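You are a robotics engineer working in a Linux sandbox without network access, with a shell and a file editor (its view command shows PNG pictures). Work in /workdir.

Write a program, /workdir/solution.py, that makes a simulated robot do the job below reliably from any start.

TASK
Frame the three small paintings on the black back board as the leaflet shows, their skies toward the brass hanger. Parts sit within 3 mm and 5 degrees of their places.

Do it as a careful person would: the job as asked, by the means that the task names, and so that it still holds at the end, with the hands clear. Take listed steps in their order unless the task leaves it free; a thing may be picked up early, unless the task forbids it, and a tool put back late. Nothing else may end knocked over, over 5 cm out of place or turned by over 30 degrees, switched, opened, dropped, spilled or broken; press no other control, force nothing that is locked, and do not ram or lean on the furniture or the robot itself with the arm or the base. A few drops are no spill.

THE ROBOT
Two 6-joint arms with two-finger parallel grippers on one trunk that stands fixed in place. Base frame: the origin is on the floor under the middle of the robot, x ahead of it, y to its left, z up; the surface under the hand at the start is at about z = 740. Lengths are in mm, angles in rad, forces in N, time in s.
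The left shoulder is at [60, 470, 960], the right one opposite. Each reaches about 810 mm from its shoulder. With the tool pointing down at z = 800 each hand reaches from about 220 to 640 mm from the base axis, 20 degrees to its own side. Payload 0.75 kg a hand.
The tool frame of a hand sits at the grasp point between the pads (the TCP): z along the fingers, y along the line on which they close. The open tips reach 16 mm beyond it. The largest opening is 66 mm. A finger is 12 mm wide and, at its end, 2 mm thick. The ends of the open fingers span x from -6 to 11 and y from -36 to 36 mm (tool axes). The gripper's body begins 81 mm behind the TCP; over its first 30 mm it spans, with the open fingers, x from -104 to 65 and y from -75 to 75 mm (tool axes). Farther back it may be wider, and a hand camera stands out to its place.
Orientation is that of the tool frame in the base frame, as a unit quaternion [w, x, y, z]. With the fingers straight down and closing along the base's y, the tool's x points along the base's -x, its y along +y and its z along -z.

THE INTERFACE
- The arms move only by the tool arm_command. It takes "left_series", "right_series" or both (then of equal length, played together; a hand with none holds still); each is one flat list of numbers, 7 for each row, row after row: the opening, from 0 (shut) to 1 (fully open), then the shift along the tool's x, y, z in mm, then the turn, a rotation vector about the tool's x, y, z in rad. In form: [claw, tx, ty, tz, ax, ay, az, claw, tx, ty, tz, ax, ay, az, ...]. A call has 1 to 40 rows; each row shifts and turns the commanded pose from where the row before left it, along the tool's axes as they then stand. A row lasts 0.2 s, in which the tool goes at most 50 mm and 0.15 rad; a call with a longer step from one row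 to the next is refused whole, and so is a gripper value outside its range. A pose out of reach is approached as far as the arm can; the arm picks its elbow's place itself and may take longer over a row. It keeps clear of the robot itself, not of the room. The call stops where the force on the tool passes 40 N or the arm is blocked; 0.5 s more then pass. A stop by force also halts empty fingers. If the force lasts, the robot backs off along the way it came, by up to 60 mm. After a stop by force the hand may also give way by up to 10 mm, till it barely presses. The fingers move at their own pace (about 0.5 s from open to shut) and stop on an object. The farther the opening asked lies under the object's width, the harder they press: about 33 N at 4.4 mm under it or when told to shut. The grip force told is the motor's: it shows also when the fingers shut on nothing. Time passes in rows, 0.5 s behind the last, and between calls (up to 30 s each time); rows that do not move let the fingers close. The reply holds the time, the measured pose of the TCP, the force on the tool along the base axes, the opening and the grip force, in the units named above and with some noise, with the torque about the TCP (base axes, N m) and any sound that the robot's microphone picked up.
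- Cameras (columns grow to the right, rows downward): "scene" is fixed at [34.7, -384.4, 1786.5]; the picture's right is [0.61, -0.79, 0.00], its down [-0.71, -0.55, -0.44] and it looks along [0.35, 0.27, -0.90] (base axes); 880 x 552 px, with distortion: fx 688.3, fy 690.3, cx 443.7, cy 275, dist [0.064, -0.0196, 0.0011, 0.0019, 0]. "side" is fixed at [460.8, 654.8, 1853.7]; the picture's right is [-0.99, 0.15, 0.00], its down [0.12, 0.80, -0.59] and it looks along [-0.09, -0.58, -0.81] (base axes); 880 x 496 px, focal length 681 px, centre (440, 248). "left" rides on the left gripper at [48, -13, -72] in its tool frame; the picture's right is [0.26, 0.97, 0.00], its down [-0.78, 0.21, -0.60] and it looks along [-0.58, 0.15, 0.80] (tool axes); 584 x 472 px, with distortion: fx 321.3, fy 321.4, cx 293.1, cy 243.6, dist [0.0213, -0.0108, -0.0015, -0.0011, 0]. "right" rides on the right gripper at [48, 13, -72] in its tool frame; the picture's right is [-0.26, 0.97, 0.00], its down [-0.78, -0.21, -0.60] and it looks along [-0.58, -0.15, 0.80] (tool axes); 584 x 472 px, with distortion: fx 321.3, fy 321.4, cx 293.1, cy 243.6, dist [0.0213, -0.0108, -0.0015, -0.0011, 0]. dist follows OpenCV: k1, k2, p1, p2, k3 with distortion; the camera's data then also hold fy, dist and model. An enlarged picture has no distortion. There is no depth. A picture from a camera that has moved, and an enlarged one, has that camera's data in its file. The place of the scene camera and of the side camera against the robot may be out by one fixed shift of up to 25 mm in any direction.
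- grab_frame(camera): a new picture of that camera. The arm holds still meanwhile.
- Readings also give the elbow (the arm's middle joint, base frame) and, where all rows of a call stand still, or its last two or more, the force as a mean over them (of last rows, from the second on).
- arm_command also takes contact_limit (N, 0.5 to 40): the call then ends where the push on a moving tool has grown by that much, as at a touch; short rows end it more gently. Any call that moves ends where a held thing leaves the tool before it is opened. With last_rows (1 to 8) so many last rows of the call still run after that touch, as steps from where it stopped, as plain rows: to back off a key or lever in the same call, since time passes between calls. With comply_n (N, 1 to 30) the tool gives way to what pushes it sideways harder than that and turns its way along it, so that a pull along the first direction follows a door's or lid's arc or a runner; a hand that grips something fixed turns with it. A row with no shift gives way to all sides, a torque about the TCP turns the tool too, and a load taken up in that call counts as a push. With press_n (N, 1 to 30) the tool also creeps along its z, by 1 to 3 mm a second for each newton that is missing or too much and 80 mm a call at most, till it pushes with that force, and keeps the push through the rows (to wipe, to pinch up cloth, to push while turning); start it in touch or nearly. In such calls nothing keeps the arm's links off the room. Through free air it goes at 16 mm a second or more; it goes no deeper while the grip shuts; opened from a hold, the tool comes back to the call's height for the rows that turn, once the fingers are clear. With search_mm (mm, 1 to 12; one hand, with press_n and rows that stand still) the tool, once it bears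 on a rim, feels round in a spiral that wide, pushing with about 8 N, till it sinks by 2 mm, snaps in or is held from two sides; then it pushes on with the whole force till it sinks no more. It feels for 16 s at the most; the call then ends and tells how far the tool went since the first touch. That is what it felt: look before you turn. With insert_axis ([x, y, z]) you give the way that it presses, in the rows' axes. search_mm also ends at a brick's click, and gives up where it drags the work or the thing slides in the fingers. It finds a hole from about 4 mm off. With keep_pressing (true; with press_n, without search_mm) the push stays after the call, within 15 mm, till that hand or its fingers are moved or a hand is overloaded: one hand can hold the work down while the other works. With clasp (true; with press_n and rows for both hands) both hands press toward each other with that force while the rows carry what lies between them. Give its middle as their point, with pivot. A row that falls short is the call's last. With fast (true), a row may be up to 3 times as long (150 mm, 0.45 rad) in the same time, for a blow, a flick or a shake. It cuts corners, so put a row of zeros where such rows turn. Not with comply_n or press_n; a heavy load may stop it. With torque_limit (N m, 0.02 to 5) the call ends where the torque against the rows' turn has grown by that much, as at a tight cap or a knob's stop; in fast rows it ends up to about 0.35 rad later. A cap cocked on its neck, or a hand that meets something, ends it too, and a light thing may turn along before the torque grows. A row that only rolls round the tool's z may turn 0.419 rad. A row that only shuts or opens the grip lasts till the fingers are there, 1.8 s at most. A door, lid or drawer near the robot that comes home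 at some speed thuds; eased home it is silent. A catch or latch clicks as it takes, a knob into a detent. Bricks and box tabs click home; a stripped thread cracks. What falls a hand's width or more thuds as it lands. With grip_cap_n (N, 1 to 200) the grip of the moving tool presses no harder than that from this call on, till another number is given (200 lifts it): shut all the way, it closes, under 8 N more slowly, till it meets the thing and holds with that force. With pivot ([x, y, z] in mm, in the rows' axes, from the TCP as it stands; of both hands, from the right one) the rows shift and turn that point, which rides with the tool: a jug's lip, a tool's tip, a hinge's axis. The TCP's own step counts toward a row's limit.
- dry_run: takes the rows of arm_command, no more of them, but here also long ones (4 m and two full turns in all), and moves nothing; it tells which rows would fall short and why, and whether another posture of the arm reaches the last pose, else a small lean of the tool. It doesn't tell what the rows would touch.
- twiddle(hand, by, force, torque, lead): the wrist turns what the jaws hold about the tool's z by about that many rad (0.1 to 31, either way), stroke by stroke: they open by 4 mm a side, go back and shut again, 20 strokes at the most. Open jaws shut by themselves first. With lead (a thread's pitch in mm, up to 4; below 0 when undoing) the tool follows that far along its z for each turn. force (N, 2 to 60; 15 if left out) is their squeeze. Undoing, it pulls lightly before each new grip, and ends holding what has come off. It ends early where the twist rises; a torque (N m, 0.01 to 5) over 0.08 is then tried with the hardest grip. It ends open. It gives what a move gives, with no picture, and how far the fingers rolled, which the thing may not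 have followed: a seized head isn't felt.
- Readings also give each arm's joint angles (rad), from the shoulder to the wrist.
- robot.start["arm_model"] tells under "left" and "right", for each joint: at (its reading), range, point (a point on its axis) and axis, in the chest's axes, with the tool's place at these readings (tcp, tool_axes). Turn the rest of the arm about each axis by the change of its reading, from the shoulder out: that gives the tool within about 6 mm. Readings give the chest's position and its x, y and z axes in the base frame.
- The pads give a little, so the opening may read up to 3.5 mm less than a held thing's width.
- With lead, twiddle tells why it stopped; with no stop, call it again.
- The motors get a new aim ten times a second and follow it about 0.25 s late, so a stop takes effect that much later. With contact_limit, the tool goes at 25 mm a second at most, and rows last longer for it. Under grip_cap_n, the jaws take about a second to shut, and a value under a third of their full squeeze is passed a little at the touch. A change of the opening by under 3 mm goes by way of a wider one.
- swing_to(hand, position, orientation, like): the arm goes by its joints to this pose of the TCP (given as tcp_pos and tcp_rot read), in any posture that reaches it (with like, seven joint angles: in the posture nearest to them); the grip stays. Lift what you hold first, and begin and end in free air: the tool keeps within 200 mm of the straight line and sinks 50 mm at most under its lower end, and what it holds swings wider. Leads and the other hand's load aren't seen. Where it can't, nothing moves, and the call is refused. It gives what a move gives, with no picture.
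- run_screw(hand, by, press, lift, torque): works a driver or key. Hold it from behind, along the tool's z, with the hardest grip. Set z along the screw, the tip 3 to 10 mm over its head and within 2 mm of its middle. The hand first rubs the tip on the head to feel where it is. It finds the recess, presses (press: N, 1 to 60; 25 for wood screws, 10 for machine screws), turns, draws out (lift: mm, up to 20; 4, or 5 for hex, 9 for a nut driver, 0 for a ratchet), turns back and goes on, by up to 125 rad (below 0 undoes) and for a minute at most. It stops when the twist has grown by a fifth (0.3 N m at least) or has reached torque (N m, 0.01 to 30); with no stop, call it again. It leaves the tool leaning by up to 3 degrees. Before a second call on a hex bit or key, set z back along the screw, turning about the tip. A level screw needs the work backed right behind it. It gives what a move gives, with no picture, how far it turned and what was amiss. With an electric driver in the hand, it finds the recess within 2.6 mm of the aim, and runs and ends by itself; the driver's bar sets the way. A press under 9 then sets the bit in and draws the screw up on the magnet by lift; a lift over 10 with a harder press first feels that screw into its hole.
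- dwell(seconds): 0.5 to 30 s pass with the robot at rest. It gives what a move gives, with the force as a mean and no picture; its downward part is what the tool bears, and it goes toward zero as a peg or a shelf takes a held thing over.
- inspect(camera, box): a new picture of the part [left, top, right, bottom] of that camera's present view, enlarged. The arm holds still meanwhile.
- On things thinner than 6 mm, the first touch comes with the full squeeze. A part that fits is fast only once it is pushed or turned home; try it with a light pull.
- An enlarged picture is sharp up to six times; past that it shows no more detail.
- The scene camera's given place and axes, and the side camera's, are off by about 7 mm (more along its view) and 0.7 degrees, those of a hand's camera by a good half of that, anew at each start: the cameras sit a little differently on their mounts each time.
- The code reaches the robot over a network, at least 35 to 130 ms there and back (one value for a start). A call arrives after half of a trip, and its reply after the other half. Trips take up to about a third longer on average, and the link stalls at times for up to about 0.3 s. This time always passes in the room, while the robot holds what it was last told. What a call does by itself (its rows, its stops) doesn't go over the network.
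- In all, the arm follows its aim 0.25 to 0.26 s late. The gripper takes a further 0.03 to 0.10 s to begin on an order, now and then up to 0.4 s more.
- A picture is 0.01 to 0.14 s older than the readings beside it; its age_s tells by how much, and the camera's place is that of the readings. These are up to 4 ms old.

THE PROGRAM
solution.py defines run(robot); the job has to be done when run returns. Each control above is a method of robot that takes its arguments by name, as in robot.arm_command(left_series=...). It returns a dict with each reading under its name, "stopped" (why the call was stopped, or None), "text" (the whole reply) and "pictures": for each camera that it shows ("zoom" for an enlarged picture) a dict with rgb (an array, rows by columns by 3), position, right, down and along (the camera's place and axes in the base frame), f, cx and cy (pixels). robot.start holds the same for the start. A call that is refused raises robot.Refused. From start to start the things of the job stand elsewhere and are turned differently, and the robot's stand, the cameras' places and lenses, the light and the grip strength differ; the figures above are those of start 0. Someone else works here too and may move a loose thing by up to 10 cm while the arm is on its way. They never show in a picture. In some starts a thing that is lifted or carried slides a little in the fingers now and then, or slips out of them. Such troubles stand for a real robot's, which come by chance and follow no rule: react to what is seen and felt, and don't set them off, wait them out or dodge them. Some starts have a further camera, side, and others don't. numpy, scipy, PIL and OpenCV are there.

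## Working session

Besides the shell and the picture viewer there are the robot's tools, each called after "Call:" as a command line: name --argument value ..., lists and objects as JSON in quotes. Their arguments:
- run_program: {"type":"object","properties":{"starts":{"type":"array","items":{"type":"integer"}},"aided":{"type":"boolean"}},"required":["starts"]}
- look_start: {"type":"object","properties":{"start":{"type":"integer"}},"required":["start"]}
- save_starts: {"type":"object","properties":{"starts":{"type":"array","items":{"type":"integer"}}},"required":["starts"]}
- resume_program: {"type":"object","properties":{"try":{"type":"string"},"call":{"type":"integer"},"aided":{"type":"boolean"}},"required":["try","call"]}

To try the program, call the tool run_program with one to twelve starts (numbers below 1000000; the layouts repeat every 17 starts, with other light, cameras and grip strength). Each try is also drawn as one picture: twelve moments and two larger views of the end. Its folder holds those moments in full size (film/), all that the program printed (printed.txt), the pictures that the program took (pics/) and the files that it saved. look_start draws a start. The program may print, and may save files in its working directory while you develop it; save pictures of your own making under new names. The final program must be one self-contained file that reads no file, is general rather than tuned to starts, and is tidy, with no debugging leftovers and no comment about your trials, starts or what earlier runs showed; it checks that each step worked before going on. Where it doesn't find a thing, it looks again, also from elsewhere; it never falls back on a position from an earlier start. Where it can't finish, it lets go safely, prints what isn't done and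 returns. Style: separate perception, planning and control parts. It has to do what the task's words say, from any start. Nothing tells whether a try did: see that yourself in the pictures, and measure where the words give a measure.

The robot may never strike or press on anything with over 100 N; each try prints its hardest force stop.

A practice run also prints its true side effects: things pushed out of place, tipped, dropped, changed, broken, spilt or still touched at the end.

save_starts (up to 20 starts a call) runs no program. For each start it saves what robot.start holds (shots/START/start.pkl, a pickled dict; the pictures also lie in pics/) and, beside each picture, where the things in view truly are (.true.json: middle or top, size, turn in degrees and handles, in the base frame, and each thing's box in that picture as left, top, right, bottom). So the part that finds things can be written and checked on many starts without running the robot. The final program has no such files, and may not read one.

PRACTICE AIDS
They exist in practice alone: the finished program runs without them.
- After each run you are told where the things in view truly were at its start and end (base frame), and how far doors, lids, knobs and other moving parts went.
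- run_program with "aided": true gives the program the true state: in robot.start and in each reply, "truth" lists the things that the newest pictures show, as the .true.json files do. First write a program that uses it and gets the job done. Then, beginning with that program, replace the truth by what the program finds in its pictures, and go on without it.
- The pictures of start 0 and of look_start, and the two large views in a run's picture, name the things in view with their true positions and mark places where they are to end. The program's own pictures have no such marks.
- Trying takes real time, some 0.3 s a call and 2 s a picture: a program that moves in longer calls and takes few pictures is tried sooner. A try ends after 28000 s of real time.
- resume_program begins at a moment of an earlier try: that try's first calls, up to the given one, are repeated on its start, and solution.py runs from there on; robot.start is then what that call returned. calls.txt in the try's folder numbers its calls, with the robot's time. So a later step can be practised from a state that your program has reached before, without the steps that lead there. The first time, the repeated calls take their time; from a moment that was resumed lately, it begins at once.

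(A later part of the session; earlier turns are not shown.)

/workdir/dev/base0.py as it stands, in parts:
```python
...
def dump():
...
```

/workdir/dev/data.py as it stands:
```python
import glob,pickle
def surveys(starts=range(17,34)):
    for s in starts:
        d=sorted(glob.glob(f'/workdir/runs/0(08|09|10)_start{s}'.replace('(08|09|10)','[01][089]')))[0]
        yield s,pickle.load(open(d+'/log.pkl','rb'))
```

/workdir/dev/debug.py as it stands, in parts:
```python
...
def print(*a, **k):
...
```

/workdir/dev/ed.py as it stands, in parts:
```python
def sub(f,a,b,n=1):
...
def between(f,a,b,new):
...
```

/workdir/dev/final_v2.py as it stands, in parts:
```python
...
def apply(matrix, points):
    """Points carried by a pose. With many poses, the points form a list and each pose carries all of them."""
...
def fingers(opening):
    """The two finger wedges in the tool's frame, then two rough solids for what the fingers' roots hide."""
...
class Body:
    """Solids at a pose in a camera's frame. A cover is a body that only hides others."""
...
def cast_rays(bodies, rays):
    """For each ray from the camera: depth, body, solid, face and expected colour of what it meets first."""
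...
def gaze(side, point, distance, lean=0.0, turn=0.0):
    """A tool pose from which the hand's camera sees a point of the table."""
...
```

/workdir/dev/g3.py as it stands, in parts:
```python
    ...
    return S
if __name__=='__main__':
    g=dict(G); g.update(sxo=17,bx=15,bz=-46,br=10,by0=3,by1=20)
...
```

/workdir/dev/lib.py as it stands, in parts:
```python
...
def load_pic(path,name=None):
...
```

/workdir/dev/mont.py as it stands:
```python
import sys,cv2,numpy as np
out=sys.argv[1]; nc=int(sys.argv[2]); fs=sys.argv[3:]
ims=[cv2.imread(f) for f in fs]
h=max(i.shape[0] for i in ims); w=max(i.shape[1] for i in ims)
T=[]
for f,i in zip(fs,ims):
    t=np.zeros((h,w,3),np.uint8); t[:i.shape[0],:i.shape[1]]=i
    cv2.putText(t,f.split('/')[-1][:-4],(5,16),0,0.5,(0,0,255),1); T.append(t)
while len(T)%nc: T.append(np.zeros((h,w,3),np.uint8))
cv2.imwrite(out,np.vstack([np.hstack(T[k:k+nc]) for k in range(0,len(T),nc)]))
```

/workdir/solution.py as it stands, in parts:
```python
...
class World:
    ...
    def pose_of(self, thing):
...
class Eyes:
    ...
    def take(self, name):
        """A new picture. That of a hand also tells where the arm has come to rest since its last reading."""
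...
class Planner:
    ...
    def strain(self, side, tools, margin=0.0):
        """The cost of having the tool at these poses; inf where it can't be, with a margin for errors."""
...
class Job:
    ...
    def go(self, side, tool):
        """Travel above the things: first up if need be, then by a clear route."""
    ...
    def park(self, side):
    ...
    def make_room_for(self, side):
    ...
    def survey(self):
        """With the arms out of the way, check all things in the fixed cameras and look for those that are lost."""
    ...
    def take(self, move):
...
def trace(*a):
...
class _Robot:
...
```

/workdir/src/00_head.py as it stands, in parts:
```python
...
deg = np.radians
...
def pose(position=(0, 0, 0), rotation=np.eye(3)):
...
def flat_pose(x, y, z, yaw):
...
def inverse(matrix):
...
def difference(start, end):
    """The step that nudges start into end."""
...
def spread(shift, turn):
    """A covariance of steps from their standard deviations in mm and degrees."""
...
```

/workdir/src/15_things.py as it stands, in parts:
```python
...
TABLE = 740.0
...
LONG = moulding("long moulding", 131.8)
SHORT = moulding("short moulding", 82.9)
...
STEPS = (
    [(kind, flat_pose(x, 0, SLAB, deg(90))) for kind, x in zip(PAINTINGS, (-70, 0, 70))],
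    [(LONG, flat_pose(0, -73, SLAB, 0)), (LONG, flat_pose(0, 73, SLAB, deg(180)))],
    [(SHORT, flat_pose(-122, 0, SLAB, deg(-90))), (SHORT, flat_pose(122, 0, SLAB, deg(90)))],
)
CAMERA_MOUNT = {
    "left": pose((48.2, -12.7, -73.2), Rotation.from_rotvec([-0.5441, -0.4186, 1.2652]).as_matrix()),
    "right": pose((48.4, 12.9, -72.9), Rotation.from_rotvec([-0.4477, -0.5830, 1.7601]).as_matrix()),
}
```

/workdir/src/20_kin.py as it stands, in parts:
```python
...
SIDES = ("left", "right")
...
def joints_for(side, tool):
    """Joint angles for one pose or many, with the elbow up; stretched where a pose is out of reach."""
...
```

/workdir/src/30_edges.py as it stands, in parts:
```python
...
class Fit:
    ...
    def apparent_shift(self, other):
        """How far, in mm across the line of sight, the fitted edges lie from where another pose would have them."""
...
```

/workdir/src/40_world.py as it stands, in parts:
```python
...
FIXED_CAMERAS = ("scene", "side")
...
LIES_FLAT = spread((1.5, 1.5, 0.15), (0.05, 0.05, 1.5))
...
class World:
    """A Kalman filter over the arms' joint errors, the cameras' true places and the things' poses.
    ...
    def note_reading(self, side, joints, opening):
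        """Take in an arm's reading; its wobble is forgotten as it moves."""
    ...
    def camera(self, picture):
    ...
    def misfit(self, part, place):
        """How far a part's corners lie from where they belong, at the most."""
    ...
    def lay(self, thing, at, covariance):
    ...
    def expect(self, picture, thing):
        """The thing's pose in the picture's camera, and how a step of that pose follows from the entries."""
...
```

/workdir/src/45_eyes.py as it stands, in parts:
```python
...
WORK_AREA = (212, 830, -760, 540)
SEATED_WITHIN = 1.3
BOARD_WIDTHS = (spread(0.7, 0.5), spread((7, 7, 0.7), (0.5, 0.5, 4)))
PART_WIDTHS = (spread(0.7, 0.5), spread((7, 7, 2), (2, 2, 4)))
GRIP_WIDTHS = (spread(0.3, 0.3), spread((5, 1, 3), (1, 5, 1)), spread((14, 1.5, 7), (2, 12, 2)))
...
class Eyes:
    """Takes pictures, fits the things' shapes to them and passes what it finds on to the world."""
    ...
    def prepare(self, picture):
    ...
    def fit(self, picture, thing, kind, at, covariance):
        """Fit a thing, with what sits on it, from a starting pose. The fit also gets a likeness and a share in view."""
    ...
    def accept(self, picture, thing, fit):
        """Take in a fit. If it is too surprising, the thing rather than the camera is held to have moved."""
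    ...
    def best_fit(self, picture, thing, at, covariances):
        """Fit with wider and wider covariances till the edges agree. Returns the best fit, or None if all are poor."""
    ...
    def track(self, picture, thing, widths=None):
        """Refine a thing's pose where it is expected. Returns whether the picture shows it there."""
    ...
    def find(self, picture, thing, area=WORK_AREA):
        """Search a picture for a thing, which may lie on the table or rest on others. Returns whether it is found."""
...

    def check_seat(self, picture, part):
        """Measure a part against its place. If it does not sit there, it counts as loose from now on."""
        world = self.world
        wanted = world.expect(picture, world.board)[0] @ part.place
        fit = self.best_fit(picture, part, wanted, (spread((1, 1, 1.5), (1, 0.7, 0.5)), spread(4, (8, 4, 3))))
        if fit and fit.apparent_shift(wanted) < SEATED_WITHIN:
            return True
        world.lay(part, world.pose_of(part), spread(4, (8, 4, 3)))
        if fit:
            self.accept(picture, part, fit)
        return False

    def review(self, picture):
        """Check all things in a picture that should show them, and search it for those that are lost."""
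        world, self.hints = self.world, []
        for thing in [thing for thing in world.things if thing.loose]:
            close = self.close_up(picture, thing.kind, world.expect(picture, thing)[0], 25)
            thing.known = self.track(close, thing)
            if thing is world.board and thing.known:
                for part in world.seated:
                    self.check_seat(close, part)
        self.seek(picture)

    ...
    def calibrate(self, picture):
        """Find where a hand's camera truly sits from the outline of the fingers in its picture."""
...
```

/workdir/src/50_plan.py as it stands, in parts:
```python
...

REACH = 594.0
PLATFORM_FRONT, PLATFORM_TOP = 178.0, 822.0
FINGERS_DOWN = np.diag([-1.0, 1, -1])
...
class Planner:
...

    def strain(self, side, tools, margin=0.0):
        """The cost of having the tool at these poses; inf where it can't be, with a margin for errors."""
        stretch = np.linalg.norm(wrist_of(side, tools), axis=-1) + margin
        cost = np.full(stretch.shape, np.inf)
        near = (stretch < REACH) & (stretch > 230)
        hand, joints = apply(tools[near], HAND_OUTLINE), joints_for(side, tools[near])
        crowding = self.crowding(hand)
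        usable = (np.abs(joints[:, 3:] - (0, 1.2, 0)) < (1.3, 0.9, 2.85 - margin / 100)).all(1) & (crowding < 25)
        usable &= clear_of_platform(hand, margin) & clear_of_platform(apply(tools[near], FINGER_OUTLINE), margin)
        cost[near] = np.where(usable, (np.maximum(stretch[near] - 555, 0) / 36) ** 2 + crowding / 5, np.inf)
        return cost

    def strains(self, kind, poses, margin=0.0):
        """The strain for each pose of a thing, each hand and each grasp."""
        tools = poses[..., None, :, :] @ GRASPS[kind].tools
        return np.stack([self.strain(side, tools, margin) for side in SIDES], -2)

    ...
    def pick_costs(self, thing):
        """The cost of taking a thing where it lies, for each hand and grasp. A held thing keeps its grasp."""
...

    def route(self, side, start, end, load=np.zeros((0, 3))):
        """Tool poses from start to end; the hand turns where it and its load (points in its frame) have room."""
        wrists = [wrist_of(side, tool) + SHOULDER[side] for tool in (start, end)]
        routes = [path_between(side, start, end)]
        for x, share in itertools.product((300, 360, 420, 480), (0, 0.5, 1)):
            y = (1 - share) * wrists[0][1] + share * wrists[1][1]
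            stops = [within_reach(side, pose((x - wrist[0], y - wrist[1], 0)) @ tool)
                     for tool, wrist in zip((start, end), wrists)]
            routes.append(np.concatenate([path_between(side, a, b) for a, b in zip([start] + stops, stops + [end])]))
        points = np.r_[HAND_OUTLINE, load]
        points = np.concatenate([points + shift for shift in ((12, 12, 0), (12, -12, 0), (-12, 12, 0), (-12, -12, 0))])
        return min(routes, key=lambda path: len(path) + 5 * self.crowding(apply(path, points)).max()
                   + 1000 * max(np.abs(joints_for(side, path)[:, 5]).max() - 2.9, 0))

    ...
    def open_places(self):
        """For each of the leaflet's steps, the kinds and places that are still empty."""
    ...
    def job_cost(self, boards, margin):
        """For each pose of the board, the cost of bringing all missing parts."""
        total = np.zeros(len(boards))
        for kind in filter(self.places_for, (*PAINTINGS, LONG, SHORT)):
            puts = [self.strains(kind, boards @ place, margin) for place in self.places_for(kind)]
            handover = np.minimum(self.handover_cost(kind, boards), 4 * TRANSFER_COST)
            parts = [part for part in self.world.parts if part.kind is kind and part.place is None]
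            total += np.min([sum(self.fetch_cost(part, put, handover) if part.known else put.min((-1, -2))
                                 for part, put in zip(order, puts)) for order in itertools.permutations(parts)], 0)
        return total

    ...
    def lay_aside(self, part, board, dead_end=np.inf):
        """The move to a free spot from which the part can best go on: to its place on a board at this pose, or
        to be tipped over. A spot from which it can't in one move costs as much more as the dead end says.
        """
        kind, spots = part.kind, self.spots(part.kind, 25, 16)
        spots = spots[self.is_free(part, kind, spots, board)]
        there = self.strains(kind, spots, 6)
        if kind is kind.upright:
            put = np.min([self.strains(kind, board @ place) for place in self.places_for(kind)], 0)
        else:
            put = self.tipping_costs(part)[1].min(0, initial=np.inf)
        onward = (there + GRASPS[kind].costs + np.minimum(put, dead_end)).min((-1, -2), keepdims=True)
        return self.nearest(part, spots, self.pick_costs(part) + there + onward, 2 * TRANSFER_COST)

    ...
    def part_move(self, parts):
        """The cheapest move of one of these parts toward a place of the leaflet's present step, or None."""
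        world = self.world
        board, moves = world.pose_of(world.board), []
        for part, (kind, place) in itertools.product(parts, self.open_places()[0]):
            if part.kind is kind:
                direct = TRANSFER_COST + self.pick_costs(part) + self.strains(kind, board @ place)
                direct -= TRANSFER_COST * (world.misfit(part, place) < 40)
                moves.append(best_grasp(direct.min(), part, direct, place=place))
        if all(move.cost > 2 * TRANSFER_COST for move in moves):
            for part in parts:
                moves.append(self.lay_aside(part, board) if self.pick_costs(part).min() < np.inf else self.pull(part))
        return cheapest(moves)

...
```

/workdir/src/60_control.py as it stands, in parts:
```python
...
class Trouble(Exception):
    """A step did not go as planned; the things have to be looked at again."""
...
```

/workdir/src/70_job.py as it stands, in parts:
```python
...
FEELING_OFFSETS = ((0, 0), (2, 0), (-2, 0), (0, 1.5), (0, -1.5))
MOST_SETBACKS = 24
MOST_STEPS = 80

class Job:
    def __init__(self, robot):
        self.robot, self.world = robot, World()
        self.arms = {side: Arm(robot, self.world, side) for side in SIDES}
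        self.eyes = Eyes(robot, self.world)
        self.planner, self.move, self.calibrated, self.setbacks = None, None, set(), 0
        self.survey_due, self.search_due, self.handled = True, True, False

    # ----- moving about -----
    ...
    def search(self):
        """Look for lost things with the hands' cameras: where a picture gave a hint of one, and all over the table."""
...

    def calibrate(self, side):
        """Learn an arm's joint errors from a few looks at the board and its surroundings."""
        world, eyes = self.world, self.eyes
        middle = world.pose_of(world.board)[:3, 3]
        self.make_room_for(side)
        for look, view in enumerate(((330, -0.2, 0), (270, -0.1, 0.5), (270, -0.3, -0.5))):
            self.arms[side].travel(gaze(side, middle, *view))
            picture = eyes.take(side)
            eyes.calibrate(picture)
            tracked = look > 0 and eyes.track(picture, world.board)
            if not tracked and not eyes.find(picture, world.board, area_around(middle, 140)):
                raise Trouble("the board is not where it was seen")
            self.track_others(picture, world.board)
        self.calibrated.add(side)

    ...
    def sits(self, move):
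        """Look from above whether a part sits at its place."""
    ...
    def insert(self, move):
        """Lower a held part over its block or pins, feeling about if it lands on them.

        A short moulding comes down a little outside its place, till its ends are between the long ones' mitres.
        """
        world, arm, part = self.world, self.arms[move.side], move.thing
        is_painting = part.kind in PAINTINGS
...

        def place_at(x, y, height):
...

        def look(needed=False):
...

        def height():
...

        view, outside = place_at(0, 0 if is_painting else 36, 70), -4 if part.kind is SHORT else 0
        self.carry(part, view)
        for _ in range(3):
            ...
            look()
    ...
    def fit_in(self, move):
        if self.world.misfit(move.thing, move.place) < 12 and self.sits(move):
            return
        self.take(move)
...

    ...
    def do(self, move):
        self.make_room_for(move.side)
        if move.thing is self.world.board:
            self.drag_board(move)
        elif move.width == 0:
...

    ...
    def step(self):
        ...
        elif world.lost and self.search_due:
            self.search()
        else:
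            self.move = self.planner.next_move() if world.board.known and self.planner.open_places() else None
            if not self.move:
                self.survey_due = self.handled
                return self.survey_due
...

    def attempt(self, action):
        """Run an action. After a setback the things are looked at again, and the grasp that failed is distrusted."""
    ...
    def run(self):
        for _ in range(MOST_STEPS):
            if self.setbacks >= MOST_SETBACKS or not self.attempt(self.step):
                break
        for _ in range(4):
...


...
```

```bash
cd /workdir/dev; cat > q4.py <<'EOF'
from lib import *
places=[p for step in STEPS for _,p in step]
def setup(f,board,seated=range(7)):
    w=World(); w.lay(w.board,board,LIES_FLAT)
    for i in seated: w.parts[i].known=True; w.parts[i].place=places[i]
    e=Eyes.__new__(Eyes); e.world=w; e.hints=[]; e.gains={n:np.ones(3) for n in SIDES+FIXED_CAMERAS}; e.close_up=lambda p,*a:p
    name=f.split('_')[-1][:-4]; name='scene' if name=='zoom' else name
    p=load_pic(f,name)
    if name in SIDES:
        w.note_reading(name,joints_for(name,p.told@inverse(CAMERA_MOUNT[name])),66.)
    e.prepare(p)
    if name in SIDES: e.calibrate(p)
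    return e,w,p
if __name__=='__main__':
  B=flat_pose(490,-116,TABLE,deg(-95))@pose((0,-13,0))
  for n,seated in (('640_zoom',(0,1,2,3,4,6)),('700_zoom',(0,1,2,3,4,6)),('805_zoom',(0,1,2,3,4,6)),('918_zoom',range(7))):
    e,w,p=setup(f'/workdir/runs/040_start94/pics/{n}.png',B,seated)
    print(n,e.find(p,w.board),e.track(p,w.board))
    im=p.raw[:,:,::-1].copy()
    for part in w.seated[3:]:
        wanted=w.expect(p,w.board)[0]@part.place
        for cov in (spread((1, 1, 1.5), (1, 0.7, 0.5)), spread(4, (8, 4, 3))):
            f=e.fit(p,part,part.kind,wanted,cov)
            print('  ',part.kind.name,part.place[:2,3],'sup %.2f wk %.2f n %.0f shift %.1f'%(f.support,f.weakest,f.count,f.apparent_shift(wanted)),difference(wanted,f.at)*[1,1,1,57.3,57.3,57.3])
EOF
python3 q4.py
```

```text
640_zoom True True
   long moulding [  0. -73.] sup 1.00 wk 1.00 n 109 shift 0.3 [-0.12  0.02  0.33  0.07  0.02  0.11]
   long moulding [  0. -73.] sup 1.00 wk 1.00 n 109 shift 0.3 [ 0.31 -0.02  1.36  0.51  1.07  0.31]
   long moulding [ 0. 73.] sup 1.00 wk 0.97 n 131 shift 0.1 [ 0.06  0.01  0.45 -0.31 -0.05 -0.01]
   long moulding [ 0. 73.] sup 1.00 wk 1.00 n 130 shift 0.1 [-0.48  0.6   2.41 -0.51 -0.42  0.11]
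   short moulding [122.   0.] sup 1.00 wk 1.00 n 44 shift 0.4 [ 0.   -0.43  0.14 -1.23  0.    0.02]
   short moulding [122.   0.] sup 1.00 wk 1.00 n 44 shift 0.8 [-0.06 -0.77  0.1  -2.42  0.12  0.01]
700_zoom True True
   long moulding [  0. -73.] sup 0.99 wk 0.91 n 113 shift 0.4 [-0.81 -0.17  1.33  0.15  0.34  0.26]
   long moulding [  0. -73.] sup 1.00 wk 1.00 n 114 shift 0.7 [-1.09 -0.41  2.87  0.41  2.43  0.67]
   long moulding [ 0. 73.] sup 0.99 wk 0.99 n 130 shift 7.9 [ 0.7  -3.2   3.26 -0.26 -1.37 -1.82]
   long moulding [ 0. 73.] sup 0.99 wk 0.99 n 130 shift 7.9 [ 0.72 -2.91  4.6  -0.73 -2.23 -1.59]
   short moulding [122.   0.] sup 1.00 wk 1.00 n 63 shift 0.2 [-0.   -0.13  0.4  -0.21  0.   -0.12]
   short moulding [122.   0.] sup 0.93 wk 0.93 n 41 shift 0.7 [-0.02 -0.59  0.11 -2.13  0.   -0.14]
805_zoom True True
   long moulding [  0. -73.] sup 0.98 wk 0.77 n 124 shift 0.5 [-1.01 -0.49  1.47 -1.25  0.38  0.19]
   long moulding [  0. -73.] sup 1.00 wk 1.00 n 113 shift 1.6 [-1.46  0.25  2.81  1.69  3.03  0.68]
   long moulding [ 0. 73.] sup 1.00 wk 0.96 n 129 shift 0.3 [ 0.36 -0.09  0.66 -0.93 -0.06 -0.02]
   long moulding [ 0. 73.] sup 1.00 wk 1.00 n 130 shift 0.4 [-0.01  0.53  2.79 -1.37 -0.31  0.06]
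   short moulding [122.   0.] sup 1.00 wk 1.00 n 68 shift 0.1 [-0.18 -0.17  0.4  -0.27 -0.05  0.01]
   short moulding [122.   0.] sup 0.94 wk 0.94 n 41 shift 0.8 [ 0.   -0.77  0.15 -2.7  -0.1   0.04]
918_zoom True True
   long moulding [  0. -73.] sup 0.99 wk 0.60 n 113 shift 0.4 [-0.   -0.22  0.43 -1.08 -0.06  0.08]
   long moulding [  0. -73.] sup 0.99 wk 0.87 n 113 shift 0.4 [-1.24  0.1   1.98  0.93  2.74  0.68]
   long moulding [ 0. 73.] sup 0.98 wk 0.98 n 125 shift 0.3 [-0.14 -0.15  0.47 -1.06 -0.05 -0.07]
   long moulding [ 0. 73.] sup 0.98 wk 0.98 n 125 shift 0.4 [-0.56  0.44  2.53 -1.54 -0.06 -0.07]
   short moulding [-122.    0.] sup 1.00 wk 1.00 n 71 shift 0.2 [-0.    0.02  0.21  0.3  -0.04 -0.08]
   short moulding [-122.    0.] sup 1.00 wk 1.00 n 75 shift 0.6 [ 1.83  0.4   1.76  0.4   3.06 -0.81]
   short moulding [122.   0.] sup 1.00 wk 1.00 n 67 shift 0.1 [-0.05 -0.17  0.47 -0.29 -0.02  0.04]
   short moulding [122.   0.] sup 0.94 wk 0.94 n 43 shift 0.9 [ 0.15 -0.83  0.19 -2.9  -0.05  0.08]
```

```bash
cd /workdir/dev
cat > q5.py <<'EOF'
from lib import *
B=[(469,-191,0),(502,16,-106),(481,-11,-119),(469,-102,-91),(490,-116,-95),(410,-82,-5),(481,-155,-12),(434,2,42),(431,74,93),(519,-204,-12),(451,76,-76),(440,-5,-120),(448,-129,-90),(421,-138,-70),(400,0,180),(360,-80,-90)]
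scene=np.array([34.7,-384.4,1786.5])
pts=[];nor=[]
for step in STEPS[1:]:
    for k,pl in step:
        for s in (-1,1):
            pts.append(apply(pl,(s*(k.half[0]-35),0,19))); nor.append(pl[:3,1])
pts=np.array(pts); nor=np.array(nor)
fb=lambda side,o:[Body(fingers(o),inverse(CAMERA_MOUNT[side]))]
def sens(side,view,b,o=66):
    T=flat_pose(b[0],b[1],TABLE,deg(b[2])); P=apply(T,pts); N=nor@T[:3,:3].T
    tool=gaze(side,T[:3,3],*view); cam=tool@CAMERA_MOUNT[side]; L=apply(inverse(cam),P); px=L[:,:2]/L[:,2:]*321+(293,243)
    vis=(px>10).all(1)&(px<(574,462)).all(1)&np.isinf(cast_rays(fb(side,o),L/L[:,2:])[0])
    t=lambda c:((P-c)*N).sum(1)/(c[2]-P[:,2])
    return np.where(vis,t(cam[:3,3])-t(scene),np.nan)
V=[(s,(d,l,t)) for s in SIDES for d in (250,300) for l in (-0.35,-0.1,0.15,0.4) for t in (-1,-0.5,0,0.5,1)]
S=np.array([[sens(s,v,b) for b in B] for s,v in V]); A=np.nan_to_num(np.abs(S))
res=[]
for i,j in itertools.combinations(range(len(V)),2):
    m=np.maximum(A[i],A[j]).min(1); res.append((m.min(),m.mean(),V[i],V[j]))
for r in sorted(res,key=lambda r:-r[1])[:6]: print(np.round(r[:2],2),*r[2:])
res=[]
for c in itertools.combinations(range(len(V)),3):
    m=A[list(c)].max(0).min(1); res.append((m.min(),m.mean(),*[V[i] for i in c]))
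for r in sorted(res,key=lambda r:-r[1]-r[0])[:6]: print(np.round(r[:2],2),*r[2:])
for r in sorted([r for r in res if all(x[0]=='left' for x in r[2:])],key=lambda r:-r[1]-r[0])[:3]: print(np.round(r[:2],2),*r[2:])
res=[]
for v,u in itertools.combinations([v for s,v in V if s=='left'],2):
    c=[V.index((s,x)) for s in SIDES for x in (v,u)]; m=A[c].max(0).min(1); res.append((m.min(),m.mean(),v,u))
for r in sorted(res,key=lambda r:-r[1]-r[0])[:6]: print(np.round(r[:2],2),*r[2:])
c=[V.index((s,x)) for s in SIDES for x in ((250,-0.1,0.5),(250,-0.35,-0.5))]; m=A[c].max(0).min(1); print(m.min(),m.mean())
EOF
python3 q5.py
```

```text
[0.03 0.43] ('left', (300, -0.35, -1)) ('left', (300, -0.35, 0))
[0.   0.39] ('left', (300, -0.35, -1)) ('left', (300, -0.35, 0.5))
[0.03 0.36] ('left', (300, -0.35, -0.5)) ('left', (300, -0.35, 0.5))
[0.   0.35] ('left', (250, -0.35, -1)) ('left', (300, -0.35, 0.5))
[0.   0.34] ('left', (250, -0.35, -1)) ('left', (300, -0.35, 0))
[0.   0.33] ('left', (250, -0.35, 0)) ('left', (300, -0.35, -1))
[0.41 0.61] ('left', (300, -0.35, -1)) ('left', (300, -0.35, 0)) ('right', (300, -0.35, 0.5))
[0.31 0.64] ('left', (300, -0.35, -0.5)) ('left', (300, -0.35, 0.5)) ('right', (300, -0.35, 1))
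[0.31 0.63] ('left', (300, -0.35, -1)) ('left', (300, -0.35, 0.5)) ('right', (300, -0.35, 1))
[0.31 0.61] ('left', (300, -0.35, -1)) ('left', (300, -0.35, 0.5)) ('right', (250, -0.35, 1))
[0.35 0.55] ('left', (250, 0.15, 0)) ('left', (300, -0.35, -1)) ('right', (300, -0.35, 0.5))
[0.26 0.6 ] ('left', (300, -0.35, -1)) ('right', (300, -0.35, -0.5)) ('right', (300, -0.35, 1))
[0.28 0.56] ('left', (300, -0.35, -1)) ('left', (300, -0.35, 0)) ('left', (300, -0.35, 0.5))
[0.28 0.52] ('left', (250, -0.35, -1)) ('left', (300, -0.35, 0)) ('left', (300, -0.35, 0.5))
[0.29 0.51] ('left', (250, -0.35, -1)) ('left', (300, -0.35, 0.5)) ('left', (300, 0.15, 0))
[0.5  0.76] (250, -0.35, 1) (300, -0.35, -1)
[0.49 0.74] (300, -0.35, -1) (300, -0.35, 1)
[0.39 0.7 ] (300, -0.35, -1) (300, -0.35, 0.5)
[0.34 0.6 ] (250, -0.1, 1) (300, -0.35, -1)
[0.28 0.66] (250, -0.35, -1) (300, -0.35, 0.5)
[0.33 0.56] (300, -0.35, 0.5) (300, -0.1, -1)
0.0 0.3245386574326219
```

```bash
cd /workdir/dev; cat build.py; cat ed.py; cat > views.py <<'EOF'


# ---------------- harness: final views on a finished frame ----------------
def run(robot):
    start = dict(robot.dwell(seconds=0.5)); start["pictures"] = {}
    for n in ("scene", "left", "right"): start["pictures"].update(robot.grab_frame(camera=n)["pictures"])
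    r = _Robot(robot); r.start = start; _STATE["pic"] = 3
    job = Job(r); w = job.world
    for part, (_, place) in zip(w.parts, [p for step in STEPS for p in step]): part.known, part.place = True, place
    try:
        job.survey()
        for side in SIDES: job.calibrate(side)
        job.survey()
        for side in SIDES:
            job.make_room_for(side)
            for turn in (-1, 1):
                view = gaze(side, w.pose_of(w.board)[:3, 3], 300, -0.35, turn)
                trace("VIEW", side, turn, job.planner.strain(side, view[None]))
                job.go(side, view); picture = job.eyes.take(side); job.eyes.track(picture, w.board)
                for part in w.seated:
                    wanted = w.expect(picture, w.board)[0] @ part.place
                    for cov in (spread((1, 1, 1.5), (1, 0.7, 0.5)), spread(4, (8, 4, 3))):
                        f = job.eyes.fit(picture, part, part.kind, wanted, cov)
                        trace("   CHECK", part.place[:2, 3], "shift %.1f" % (f.apparent_shift(wanted) if f.samples is not None else -1))
        for side in SIDES: job.park(side)
    except Exception:
        trace(traceback.format_exc()); print(traceback.format_exc()[-70:])
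    pickle.dump(_SNAPS, open("snaps.pkl", "wb"))
EOF
cd ..; python3 dev/build.py debug views; tail -3 solution.py
```

```text
import glob,sys
s=''.join(open(f).read() for f in sorted(glob.glob('/workdir/src/*.py')))
for extra in sys.argv[1:]: s+=open('/workdir/dev/'+extra+'.py').read()
open('/workdir/solution.py','w').write(s); compile(s,'solution.py','exec'); print(len(s.splitlines()),'lines')
import os,runpy; os.makedirs('/tmp/chk',exist_ok=True); os.chdir('/tmp/chk'); assert 'run' in runpy.run_path('/workdir/solution.py')
def sub(f,a,b,n=1):
    s=open('/workdir/src/'+f).read(); assert s.count(a)>=1,(f,a); assert n==0 or s.count(a)==n,(f,a,s.count(a)); open('/workdir/src/'+f,'w').write(s.replace(a,b))
def between(f,a,b,new):
    s=open('/workdir/src/'+f).read(); i=s.index(a); j=s.index(b,i) if b else len(s); open('/workdir/src/'+f,'w').write(s[:i]+new+s[j:])
2288 lines
    except Exception:
        trace(traceback.format_exc()); print(traceback.format_exc()[-70:])
    pickle.dump(_SNAPS, open("snaps.pkl", "wb"))
```

Call:
resume_program --try "040_start94" --call 863 --aided true

```text
start 94: the program ran to its end; ended at 1368 s after 44 calls; force stops 0; side effects: none; picture: runs/042_start94/film.png
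truly, at the start (base frame, mm): back board middle [492.0, -101.0, 750.0], turned -97.0 degrees; forest painting middle [402.0, 180.0, 749.0], turned -25.0 degrees; lake painting middle [373.0, 304.0, 749.0], turned -122.0 degrees; field painting middle [550.0, 193.0, 749.0], turned -72.0 degrees; long frame moulding middle [261.0, -55.0, 751.0], turned -87.0 degrees; long frame moulding middle [318.0, -484.0, 751.0], turned 126.0 degrees; short frame moulding middle [508.0, -276.0, 751.0], turned 3.0 degrees; short frame moulding middle [344.0, -190.0, 751.0], turned -87.0 degrees
truly, at the end (base frame, mm): back board middle [490.0, -116.0, 750.0], turned -95.0 degrees; forest painting middle [483.0, -46.0, 760.0], turned -95.0 degrees; lake painting middle [477.0, -115.0, 760.0], turned -95.0 degrees; field painting middle [471.0, -185.0, 760.0], turned -95.0 degrees; long frame moulding middle [549.0, -121.0, 762.0], turned 85.0 degrees; long frame moulding middle [403.0, -110.0, 768.0], turned -94.0 degrees; short frame moulding middle [467.0, -237.0, 762.0], turned -4.0 degrees; short frame moulding middle [487.0, 6.0, 762.0], turned 175.0 degrees; grooved ledge middle [335.0, -765.0, 748.0], turned -88.0 degrees; square collar middle [425.0, -700.0, 753.0], turned -97.0 degrees; square collar middle [425.0, -765.0, 753.0], turned -83.0 degrees; easel post middle [525.0, -725.0, 851.0], turned -90.0 degrees; easel post middle [525.0, -795.0, 851.0], turned -90.0 degrees
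```

```bash
cd /workdir; cat > dev/vw.sh <<'EOF'
awk '/VIEW/{f=1} f' /workdir/runs/$1/log.txt | grep -v -E " mv |surprise" | sed -e 's/  */ /g' -e 's/\[ /[/g' | awk '/CHECK/{print p, $0; next} /VIEW|back/{print} {p=$0}' | sed -e 's/\[[0-9]*\] //g' -e 's/fit [a-z]* //' -e 's/CHECK//' | cut -c1-150
EOF
bash dev/vw.sh 042_start94; python3 dev/mont.py v/m.png 2 $(ls runs/042_start94/fit_*.jpg | tail -4)
```

```text
VIEW left -1 [0.17]
back sup 0.90 wk 0.76 n 339 lk 0.89 v 0.88 d [-0.27 -0.46 -1.81 0.23 0.05 0.1 ]
fores sup 0.98 wk 0.97 n 49 lk 0.84 v 1.00 d [0.04 -0.34 -0.39 -0.79 0.01 -0.02]  [-70. 0.] shift 0.4
fores sup 0.98 wk 0.97 n 49 lk 0.85 v 1.00 d [0.12 -0.96 -0.92 -1.26 -0.08 0.03]  [-70. 0.] shift 0.4
lake sup 0.99 wk 0.98 n 32 lk 0.88 v 0.90 d [0.06 -0.04 -0. -0.73 0.02 0.01]  [0. 0.] shift 0.4
lake sup 0.99 wk 0.98 n 32 lk 0.88 v 0.90 d [0.1 -0.73 -0.4 -1.22 -0.1 0.1 ]  [0. 0.] shift 0.5
field sup 1.00 wk 1.00 n 24 lk 0.90 v 0.88 d [0.16 0.1 -0.02 -0.93 -0.13 -0.06]  [70. 0.] shift 0.7
field sup 1.00 wk 1.00 n 24 lk 0.90 v 0.88 d [0.25 -0. 0.04 -1.53 -0.2 -0.09]  [70. 0.] shift 1.0
long sup 0.93 wk 0.93 n 55 lk 0.86 v 1.00 d [1.77 -0.68 3.46 -0.23 2.3 1.12]  [0. -73.] shift 7.2
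long sup 1.00 wk 0.97 n 74 lk 0.86 v 1.00 d [-3.61 3.63 10.44 6. 3.4 0.65]  [0. -73.] shift 7.5
long sup 1.00 wk 1.00 n 52 lk 0.88 v 0.55 d [-0.11 -0.07 0.13 -0.29 0.09 0.18]  [0. 73.] shift 0.3
long sup 1.00 wk 1.00 n 51 lk 0.87 v 0.55 d [-0.32 -0.19 0.12 -0.63 0.03 0.22]  [0. 73.] shift 0.4
short sup 0.99 wk 0.99 n 91 lk 0.86 v 1.00 d [-0.31 -0.44 1.25 0.08 0.08 -0.01]  [-122. 0.] shift 0.3
short sup 0.97 wk 0.63 n 91 lk 0.85 v 1.00 d [1.83 -1.26 2.84 0.24 0.18 0.03]  [-122. 0.] shift 0.5
short sup 0.99 wk 0.99 n 23 lk 0.77 v 0.81 d [-0. 0. 0.02 -0.16 -0.02 -0.01]  [122. 0.] shift 0.1
short sup 0.99 wk 0.99 n 23 lk 0.78 v 0.81 d [-0. -0.06 0.08 -0.88 -0.01 -0.02]  [122. 0.] shift 0.2
VIEW left 1 [0.17]
back sup 0.82 wk 0.78 n 288 lk 0.88 v 0.74 d [0.5 -0.83 1.27 -1.36 -0.05 -0.98]
fores sup 0.97 wk 0.94 n 33 lk 0.83 v 1.00 d [-1.99 0.4 -0.91 -0.02 -1.81 0.45]  [-70. 0.] shift 3.6
fores sup 0.97 wk 0.96 n 35 lk 0.84 v 1.00 d [-4.16 0.28 1.06 -0.02 -1.94 0.88]  [-70. 0.] shift 4.0
lake sup 1.00 wk 1.00 n 26 lk 0.89 v 0.69 d [-1.61 -0.41 -0.81 -0.25 -1.35 0.37]  [0. 0.] shift 2.7
lake sup 1.00 wk 1.00 n 25 lk 0.89 v 0.69 d [-2.38 -0.02 0.56 -0.76 -2.11 0.98]  [0. 0.] shift 3.1
field sup 1.00 wk 1.00 n 30 lk 0.91 v 0.79 d [-1.37 -0.68 -0.72 -1.09 -0.63 0.15]  [70. 0.] shift 1.8
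field sup 1.00 wk 1.00 n 36 lk 0.90 v 0.78 d [-1.76 -0.03 0.51 -1.38 -1.45 0.74]  [70. 0.] shift 2.1
long sup 1.00 wk 1.00 n 139 lk 0.88 v 0.85 d [-0.92 -3.1 4.42 -0.49 0.53 0.13]  [0. -73.] shift 1.0
long sup 1.00 wk 1.00 n 142 lk 0.88 v 0.83 d [2.03 -6.95 9.38 -0.77 2.19 1.37]  [0. -73.] shift 1.5
long sup 1.00 wk 1.00 n 27 lk 0.84 v 0.54 d [0. -0.02 0.31 -0.67 0.37 0.14]  [0. 73.] shift 0.7
long sup 1.00 wk 1.00 n 27 lk 0.83 v 0.53 d [0.01 -0.44 0.7 -2.97 0.62 0.19]  [0. 73.] shift 1.3
short sup 0.88 wk 0.32 n 28 lk 0.86 v 1.00 d [0.01 -0.57 0.26 0.32 0.52 0.62]  [-122. 0.] shift 1.5
short sup 0.95 wk 0.84 n 31 lk 0.86 v 1.00 d [2.9 -1.39 -1.63 0.32 1.48 0.49]  [-122. 0.] shift 2.6
short sup 0.85 wk 0.86 n 13 lk 0.84 v 0.34 d [-0. -0.34 0.75 0.14 0.04 0.04]  [122. 0.] shift 0.7
short sup 0.86 wk 0.87 n 13 lk 0.85 v 0.33 d [0. 1.13 1.53 2.04 -0.81 0.7 ]  [122. 0.] shift 0.8
VIEW right -1 [0.]
back sup 0.87 wk 0.79 n 352 lk 0.91 v 0.84 d [-1.38 -0.33 1.97 -0.27 0.23 0.89]
fores sup 1.00 wk 1.00 n 40 lk 0.77 v 0.86 d [-1.95 0.34 -0.95 0. -0.85 0.48]  [-70. 0.] shift 2.4
fores sup 1.00 wk 1.00 n 40 lk 0.79 v 0.85 d [-2.59 0.2 0.21 -0.08 -1.18 0.63]  [-70. 0.] shift 2.6
lake sup 0.99 wk 0.98 n 35 lk 0.88 v 1.00 d [-1.32 -0.18 -0.51 -0.27 -1.11 0.33]  [0. 0.] shift 2.2
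lake sup 0.99 wk 0.99 n 36 lk 0.87 v 1.00 d [-1.64 -0. -0.03 -0.24 -1.35 0.63]  [0. 0.] shift 2.4
field sup 0.99 wk 0.98 n 42 lk 0.92 v 1.00 d [-1.02 -0.03 -0.11 -0.5 -0.89 0.26]  [70. 0.] shift 1.6
field sup 1.00 wk 1.00 n 43 lk 0.92 v 1.00 d [-1.06 0.06 0.22 -0.76 -1.39 0.66]  [70. 0.] shift 1.9
long sup 1.00 wk 1.00 n 127 lk 0.91 v 0.87 d [-0.71 -2.4 4.43 -1.15 1.11 0.3 ]  [0. -73.] shift 1.0
long sup 1.00 wk 0.97 n 127 lk 0.91 v 0.87 d [0.56 -4.64 7.94 -1.83 3.42 1.75]  [0. -73.] shift 1.3
long sup 1.00 wk 1.00 n 49 lk 0.88 v 0.71 d [0. -0. 0.42 -0.31 0.36 0.14]  [0. 73.] shift 0.9
long sup 1.00 wk 1.00 n 51 lk 0.87 v 0.71 d [0. 0.53 0.94 -0.78 0.34 0.21]  [0. 73.] shift 1.0
short sup 0.94 wk 0.85 n 46 lk 0.84 v 0.69 d [-0.04 -0.47 0.58 0.15 0.41 0.55]  [-122. 0.] shift 1.2
short sup 0.95 wk 0.85 n 48 lk 0.90 v 0.70 d [-1.4 -0.5 0.63 0.14 -0.11 0.83]  [-122. 0.] shift 1.3
short sup 0.98 wk 0.78 n 34 lk 0.86 v 1.00 d [-0.01 -0.29 0.54 0.19 -0.04 -0.01]  [122. 0.] shift 0.7
short sup 0.99 wk 0.87 n 34 lk 0.86 v 1.00 d [-0.6 -0.21 0.54 0.51 -0.39 0.28]  [122. 0.] shift 0.7
VIEW right 1 [0.]
back sup 0.87 wk 0.82 n 313 lk 0.89 v 0.81 d [-0.26 -6.85 -3.58 0.12 -0.11 0.08]
fores sup 0.99 wk 0.97 n 34 lk 0.87 v 1.00 d [0.31 0.05 -0.81 0.37 -0.21 0.06]  [-70. 0.] shift 0.9
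fores sup 0.99 wk 0.97 n 34 lk 0.87 v 1.00 d [0.24 0.62 -1.2 0.62 -0.41 -0.04]  [-70. 0.] shift 1.0
lake sup 1.00 wk 0.99 n 45 lk 0.91 v 1.00 d [-0.06 0.33 -0.89 0.04 -0.23 0.03]  [0. 0.] shift 0.5
lake sup 1.00 wk 0.99 n 45 lk 0.91 v 1.00 d [-0.21 0.99 -1.53 0.26 -0.19 0.1 ]  [0. 0.] shift 0.5
field sup 0.97 wk 0.95 n 60 lk 0.89 v 0.99 d [0.09 0.76 -0.88 -0.01 -0.24 0.13]  [70. 0.] shift 0.5
field sup 0.97 wk 0.95 n 60 lk 0.89 v 0.99 d [-0.05 1.11 -1.36 0.25 -0.01 0.27]  [70. 0.] shift 0.6
long sup 0.89 wk 0.38 n 57 lk 0.80 v 0.70 d [-0.18 -1. 4.05 -0.83 1.58 1.32]  [0. -73.] shift 5.7
long sup 0.96 wk 0.96 n 70 lk 0.85 v 0.71 d [0.5 4.47 11.94 1.85 -0.2 2.43]  [0. -73.] shift 5.8
long sup 0.97 wk 0.97 n 73 lk 0.90 v 0.89 d [0.01 0.4 0.88 -0.51 0.16 -0.14]  [0. 73.] shift 0.6
long sup 1.00 wk 1.00 n 78 lk 0.90 v 0.89 d [0.1 -0.29 1.05 -2.65 0.38 -0.16]  [0. 73.] shift 0.7
short sup 0.97 wk 0.97 n 27 lk 0.74 v 1.00 d [0. 0.11 -0.37 -0.16 -0.12 -0.04]  [-122. 0.] shift 0.5
short sup 0.97 wk 0.97 n 28 lk 0.75 v 1.00 d [0. 0.13 -0.29 -0.64 -0.23 0.02]  [-122. 0.] shift 0.7
short sup 0.00 wk 0.00 n 0 lk 0.57 v 0.11 d [0. 0. 0. 0. 0. 0.]  [122. 0.] shift -1.0
short sup 0.00 wk 0.00 n 0 lk 0.57 v 0.11 d [0. 0. 0. 0. 0. 0.]  [122. 0.] shift -1.0
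```

View /workdir/v/m.png

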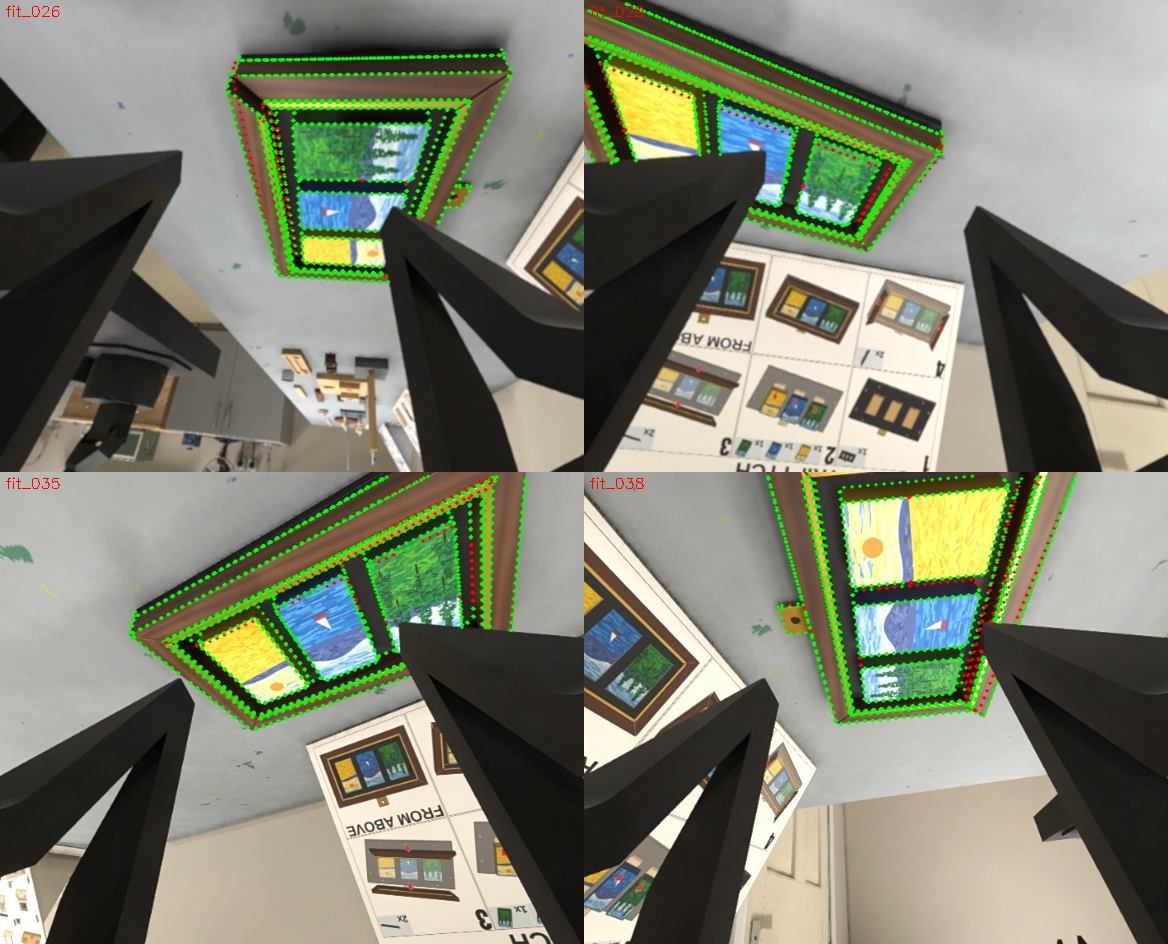

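```bash
cd /workdir/dev; PYTHONPATH=. python3 - <<'EOF'
from ed import *
sub('45_eyes.py','''SEATED_WITHIN = 1.3
''','''SEATED_WITHIN = 1.3
SEAT_WIDTHS = (spread((1, 1, 1.5), (1, 0.7, 0.5)), spread(4, (8, 4, 3)))
''')
between('45_eyes.py','    def check_seat(','    def review(','''    def seat_fit(self, picture, part):
        """A part's fit on the board and how far from its place it seems to lie; None and zero if it isn't made out."""
        wanted = self.world.expect(picture, self.world.board)[0] @ part.place
        fit = self.best_fit(picture, part, wanted, SEAT_WIDTHS)
        return fit, fit.apparent_shift(wanted) if fit else 0.0

    def check_seat(self, picture, part):
        """Measure a part against its place. If it does not sit there, it counts as loose from now on."""
        fit, shift = self.seat_fit(picture, part)
        if fit and shift < SEATED_WITHIN:
            return True
        self.world.lay(part, self.world.pose_of(part), SEAT_WIDTHS[-1])
        if fit:
            self.accept(picture, part, fit)
        return False

''')
sub('50_plan.py','''REACH = 594.0
''','''REACH, SMOOTH_REACH = 594.0, 576.0
''')
sub('50_plan.py','''    def strain(self, side, tools, margin=0.0):
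        """The cost of having the tool at these poses; inf where it can't be, with a margin for errors."""
''','''    def strain(self, side, tools, margin=0.0, fine=False):
        """The cost of having the tool at these poses; inf where it can't be, with a margin for errors.

        Fine work is dear with a nearly straight arm, since its small steps are jerky.
        """
''')
sub('50_plan.py','''crowding / 5, np.inf)
        return cost
''','''crowding / 5, np.inf)
        return cost + fine * (np.maximum(stretch - SMOOTH_REACH, 0) / 6) ** 2
''')
sub('50_plan.py','def strains(self, kind, poses, margin=0.0):','def strains(self, kind, poses, margin=0.0, fine=False):')
sub('50_plan.py','self.strain(side, tools, margin) for side in SIDES]','self.strain(side, tools, margin, fine) for side in SIDES]')
sub('50_plan.py','self.strains(kind, boards @ place, margin) for','self.strains(kind, boards @ place, margin, fine=True) for')
sub('50_plan.py','self.strains(kind, board @ place) for place','self.strains(kind, board @ place, fine=True) for place')
sub('50_plan.py','self.pick_costs(part) + self.strains(kind, board @ place)','self.pick_costs(part) + self.strains(kind, board @ place, fine=True)')
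sub('50_plan.py','''    def route(self''','''    def slanted_views(self, point):
        """Hands and tool poses from which a point of the table is seen at a slant, from up to four sides."""
        views = [(side, gaze(side, point, 300, -0.35, turn)) for side in SIDES for turn in (-1, 1)]
        return [(side, view) for side, view in views if self.strain(side, view[None])[0] < np.inf]

    def route(self''')
sub('70_job.py','''MOST_SETBACKS = 24
''','''ASKEW_FROM = 2.5
MOST_REFITS = 4
MOST_SETBACKS = 24
''')
sub('70_job.py','''        self.survey_due, self.search_due, self.handled = True, True, False
''','''        self.survey_due, self.search_due, self.inspection_due, self.handled = True, True, True, False
        self.found_askew = []
''')
sub('70_job.py','''    def calibrate(self, side):
''','''    def inspect(self):
        """Look at the finished frame from several sides: a part that is raised may look right from one of them."""
        world, eyes, findings = self.world, self.eyes, []
        for side, view in self.planner.slanted_views(world.pose_of(world.board)[:3, 3]):
            self.make_room_for(side)
            self.go(side, view)
            picture = eyes.take(side)
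            for part in world.seated if eyes.track(picture, world.board) else []:
                fit, shift = eyes.seat_fit(picture, part)
                if shift > ASKEW_FROM:
                    findings.append((shift, part, world.camera(picture) @ fit.at))
        if findings:
            _, part, at = max(findings, key=lambda finding: finding[0])
            world.lay(part, at, SEAT_WIDTHS[-1])
            self.found_askew.append(part)
            raise Trouble(f"the {part.kind.name} sits askew")
        self.inspection_due = False

    def calibrate(self, side):
''')
sub('70_job.py','''        if self.world.misfit(move.thing, move.place) < 12 and self.sits(move):
''','''        if move.thing not in self.found_askew and self.world.misfit(move.thing, move.place) < 12 and self.sits(move):
''')
sub('70_job.py','''        A short moulding comes down a little outside its place, till its ends are between the long ones' mitres.
''','''        A moulding comes down a little outside its place till its ends are between its neighbours' mitres.
''')
sub('70_job.py','''        view, outside = place_at(0, 0 if is_painting else 36, 70), -4 if part.kind is SHORT else 0
''','''        has_neighbours = any({part.kind, other.kind} == {LONG, SHORT} for other in world.seated)
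        view, outside = place_at(0, 0 if is_painting else 36, 70), -4 if has_neighbours else 0
''')
sub('70_job.py','''        self.make_room_for(move.side)
        if move.thing is self.world.board:
''','''        self.inspection_due = True
        self.make_room_for(move.side)
        if move.thing is self.world.board:
''')
sub('70_job.py','''            self.search()
        else:
''','''            self.search()
        elif self.inspection_due and not self.planner.open_places():
            self.inspect()
        else:
''')
sub('70_job.py','''            if self.setbacks >= MOST_SETBACKS or not self.attempt(self.step):
''','''            if self.setbacks >= MOST_SETBACKS or len(self.found_askew) > MOST_REFITS or not self.attempt(self.step):
''')
EOF
cat >> debug.py <<'EOF'
_seat_fit = Eyes.seat_fit
def _dseat_fit(s, picture, part):
    fit, shift = _seat_fit(s, picture, part)
    trace("  SHIFT", picture.name, part.kind.name, part.place[:2, 3], "%.1f" % shift, "none" if fit is None else "sup %.2f wk %.2f n %.0f" % (fit.support, fit.weakest, fit.count)); return fit, shift
Eyes.seat_fit = _dseat_fit
_inspect = Job.inspect
def _dinspect(s):
    trace("INSPECT", len(s.planner.slanted_views(s.world.pose_of(s.world.board)[:3, 3]))); _inspect(s)
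Job.inspect = _dinspect
EOF
cat > finished.py <<'EOF'


# ---------------- harness: begin on a frame that seems finished ----------------
def run(robot):
    start = dict(robot.dwell(seconds=0.5)); start["pictures"] = {}
    for n in ("scene", "left", "right"): start["pictures"].update(robot.grab_frame(camera=n)["pictures"])
    r = _Robot(robot); r.start = start; _STATE["pic"] = 3
    job = Job(r); w = job.world
    for part, (_, place) in zip(w.parts, [p for step in STEPS for p in step]): part.known, part.place, part.seen_before = True, place, True
    try: job.run()
    except Exception:
        trace(traceback.format_exc()); print(traceback.format_exc()[-70:])
    pickle.dump(_SNAPS, open("snaps.pkl", "wb"))
EOF
cd ..; python3 dev/build.py debug finished; awk 'length>120' src/*.py
```

```text
2320 lines
```

Call:
resume_program --try "040_start94" --call 863 --aided true

```text
start 94: the program ran to its end; ended at 1515 s after 114 calls; force stops 0; side effects: none; picture: runs/043_start94/film.png
truly, at the start (base frame, mm): back board middle [492.0, -101.0, 750.0], turned -97.0 degrees; forest painting middle [402.0, 180.0, 749.0], turned -25.0 degrees; lake painting middle [373.0, 304.0, 749.0], turned -122.0 degrees; field painting middle [550.0, 193.0, 749.0], turned -72.0 degrees; long frame moulding middle [261.0, -55.0, 751.0], turned -87.0 degrees; long frame moulding middle [318.0, -484.0, 751.0], turned 126.0 degrees; short frame moulding middle [508.0, -276.0, 751.0], turned 3.0 degrees; short frame moulding middle [344.0, -190.0, 751.0], turned -87.0 degrees
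truly, at the end (base frame, mm): back board middle [488.0, -118.0, 750.0], turned -94.0 degrees; forest painting middle [481.0, -47.0, 760.0], turned -94.0 degrees; lake painting middle [476.0, -117.0, 760.0], turned -94.0 degrees; field painting middle [470.0, -186.0, 760.0], turned -94.0 degrees; long frame moulding middle [548.0, -122.0, 762.0], turned 86.0 degrees; long frame moulding middle [403.0, -111.0, 762.0], turned -94.0 degrees; short frame moulding middle [466.0, -238.0, 762.0], turned -4.0 degrees; short frame moulding middle [485.0, 5.0, 762.0], turned 175.0 degrees; grooved ledge middle [335.0, -765.0, 748.0], turned -88.0 degrees; square collar middle [425.0, -700.0, 753.0], turned -97.0 degrees; square collar middle [425.0, -765.0, 753.0], turned -83.0 degrees; easel post middle [525.0, -725.0, 851.0], turned -90.0 degrees; easel post middle [525.0, -795.0, 851.0], turned -90.0 degrees
[36] Setback: the long moulding sits askew.
[110] The triptych is framed.
```

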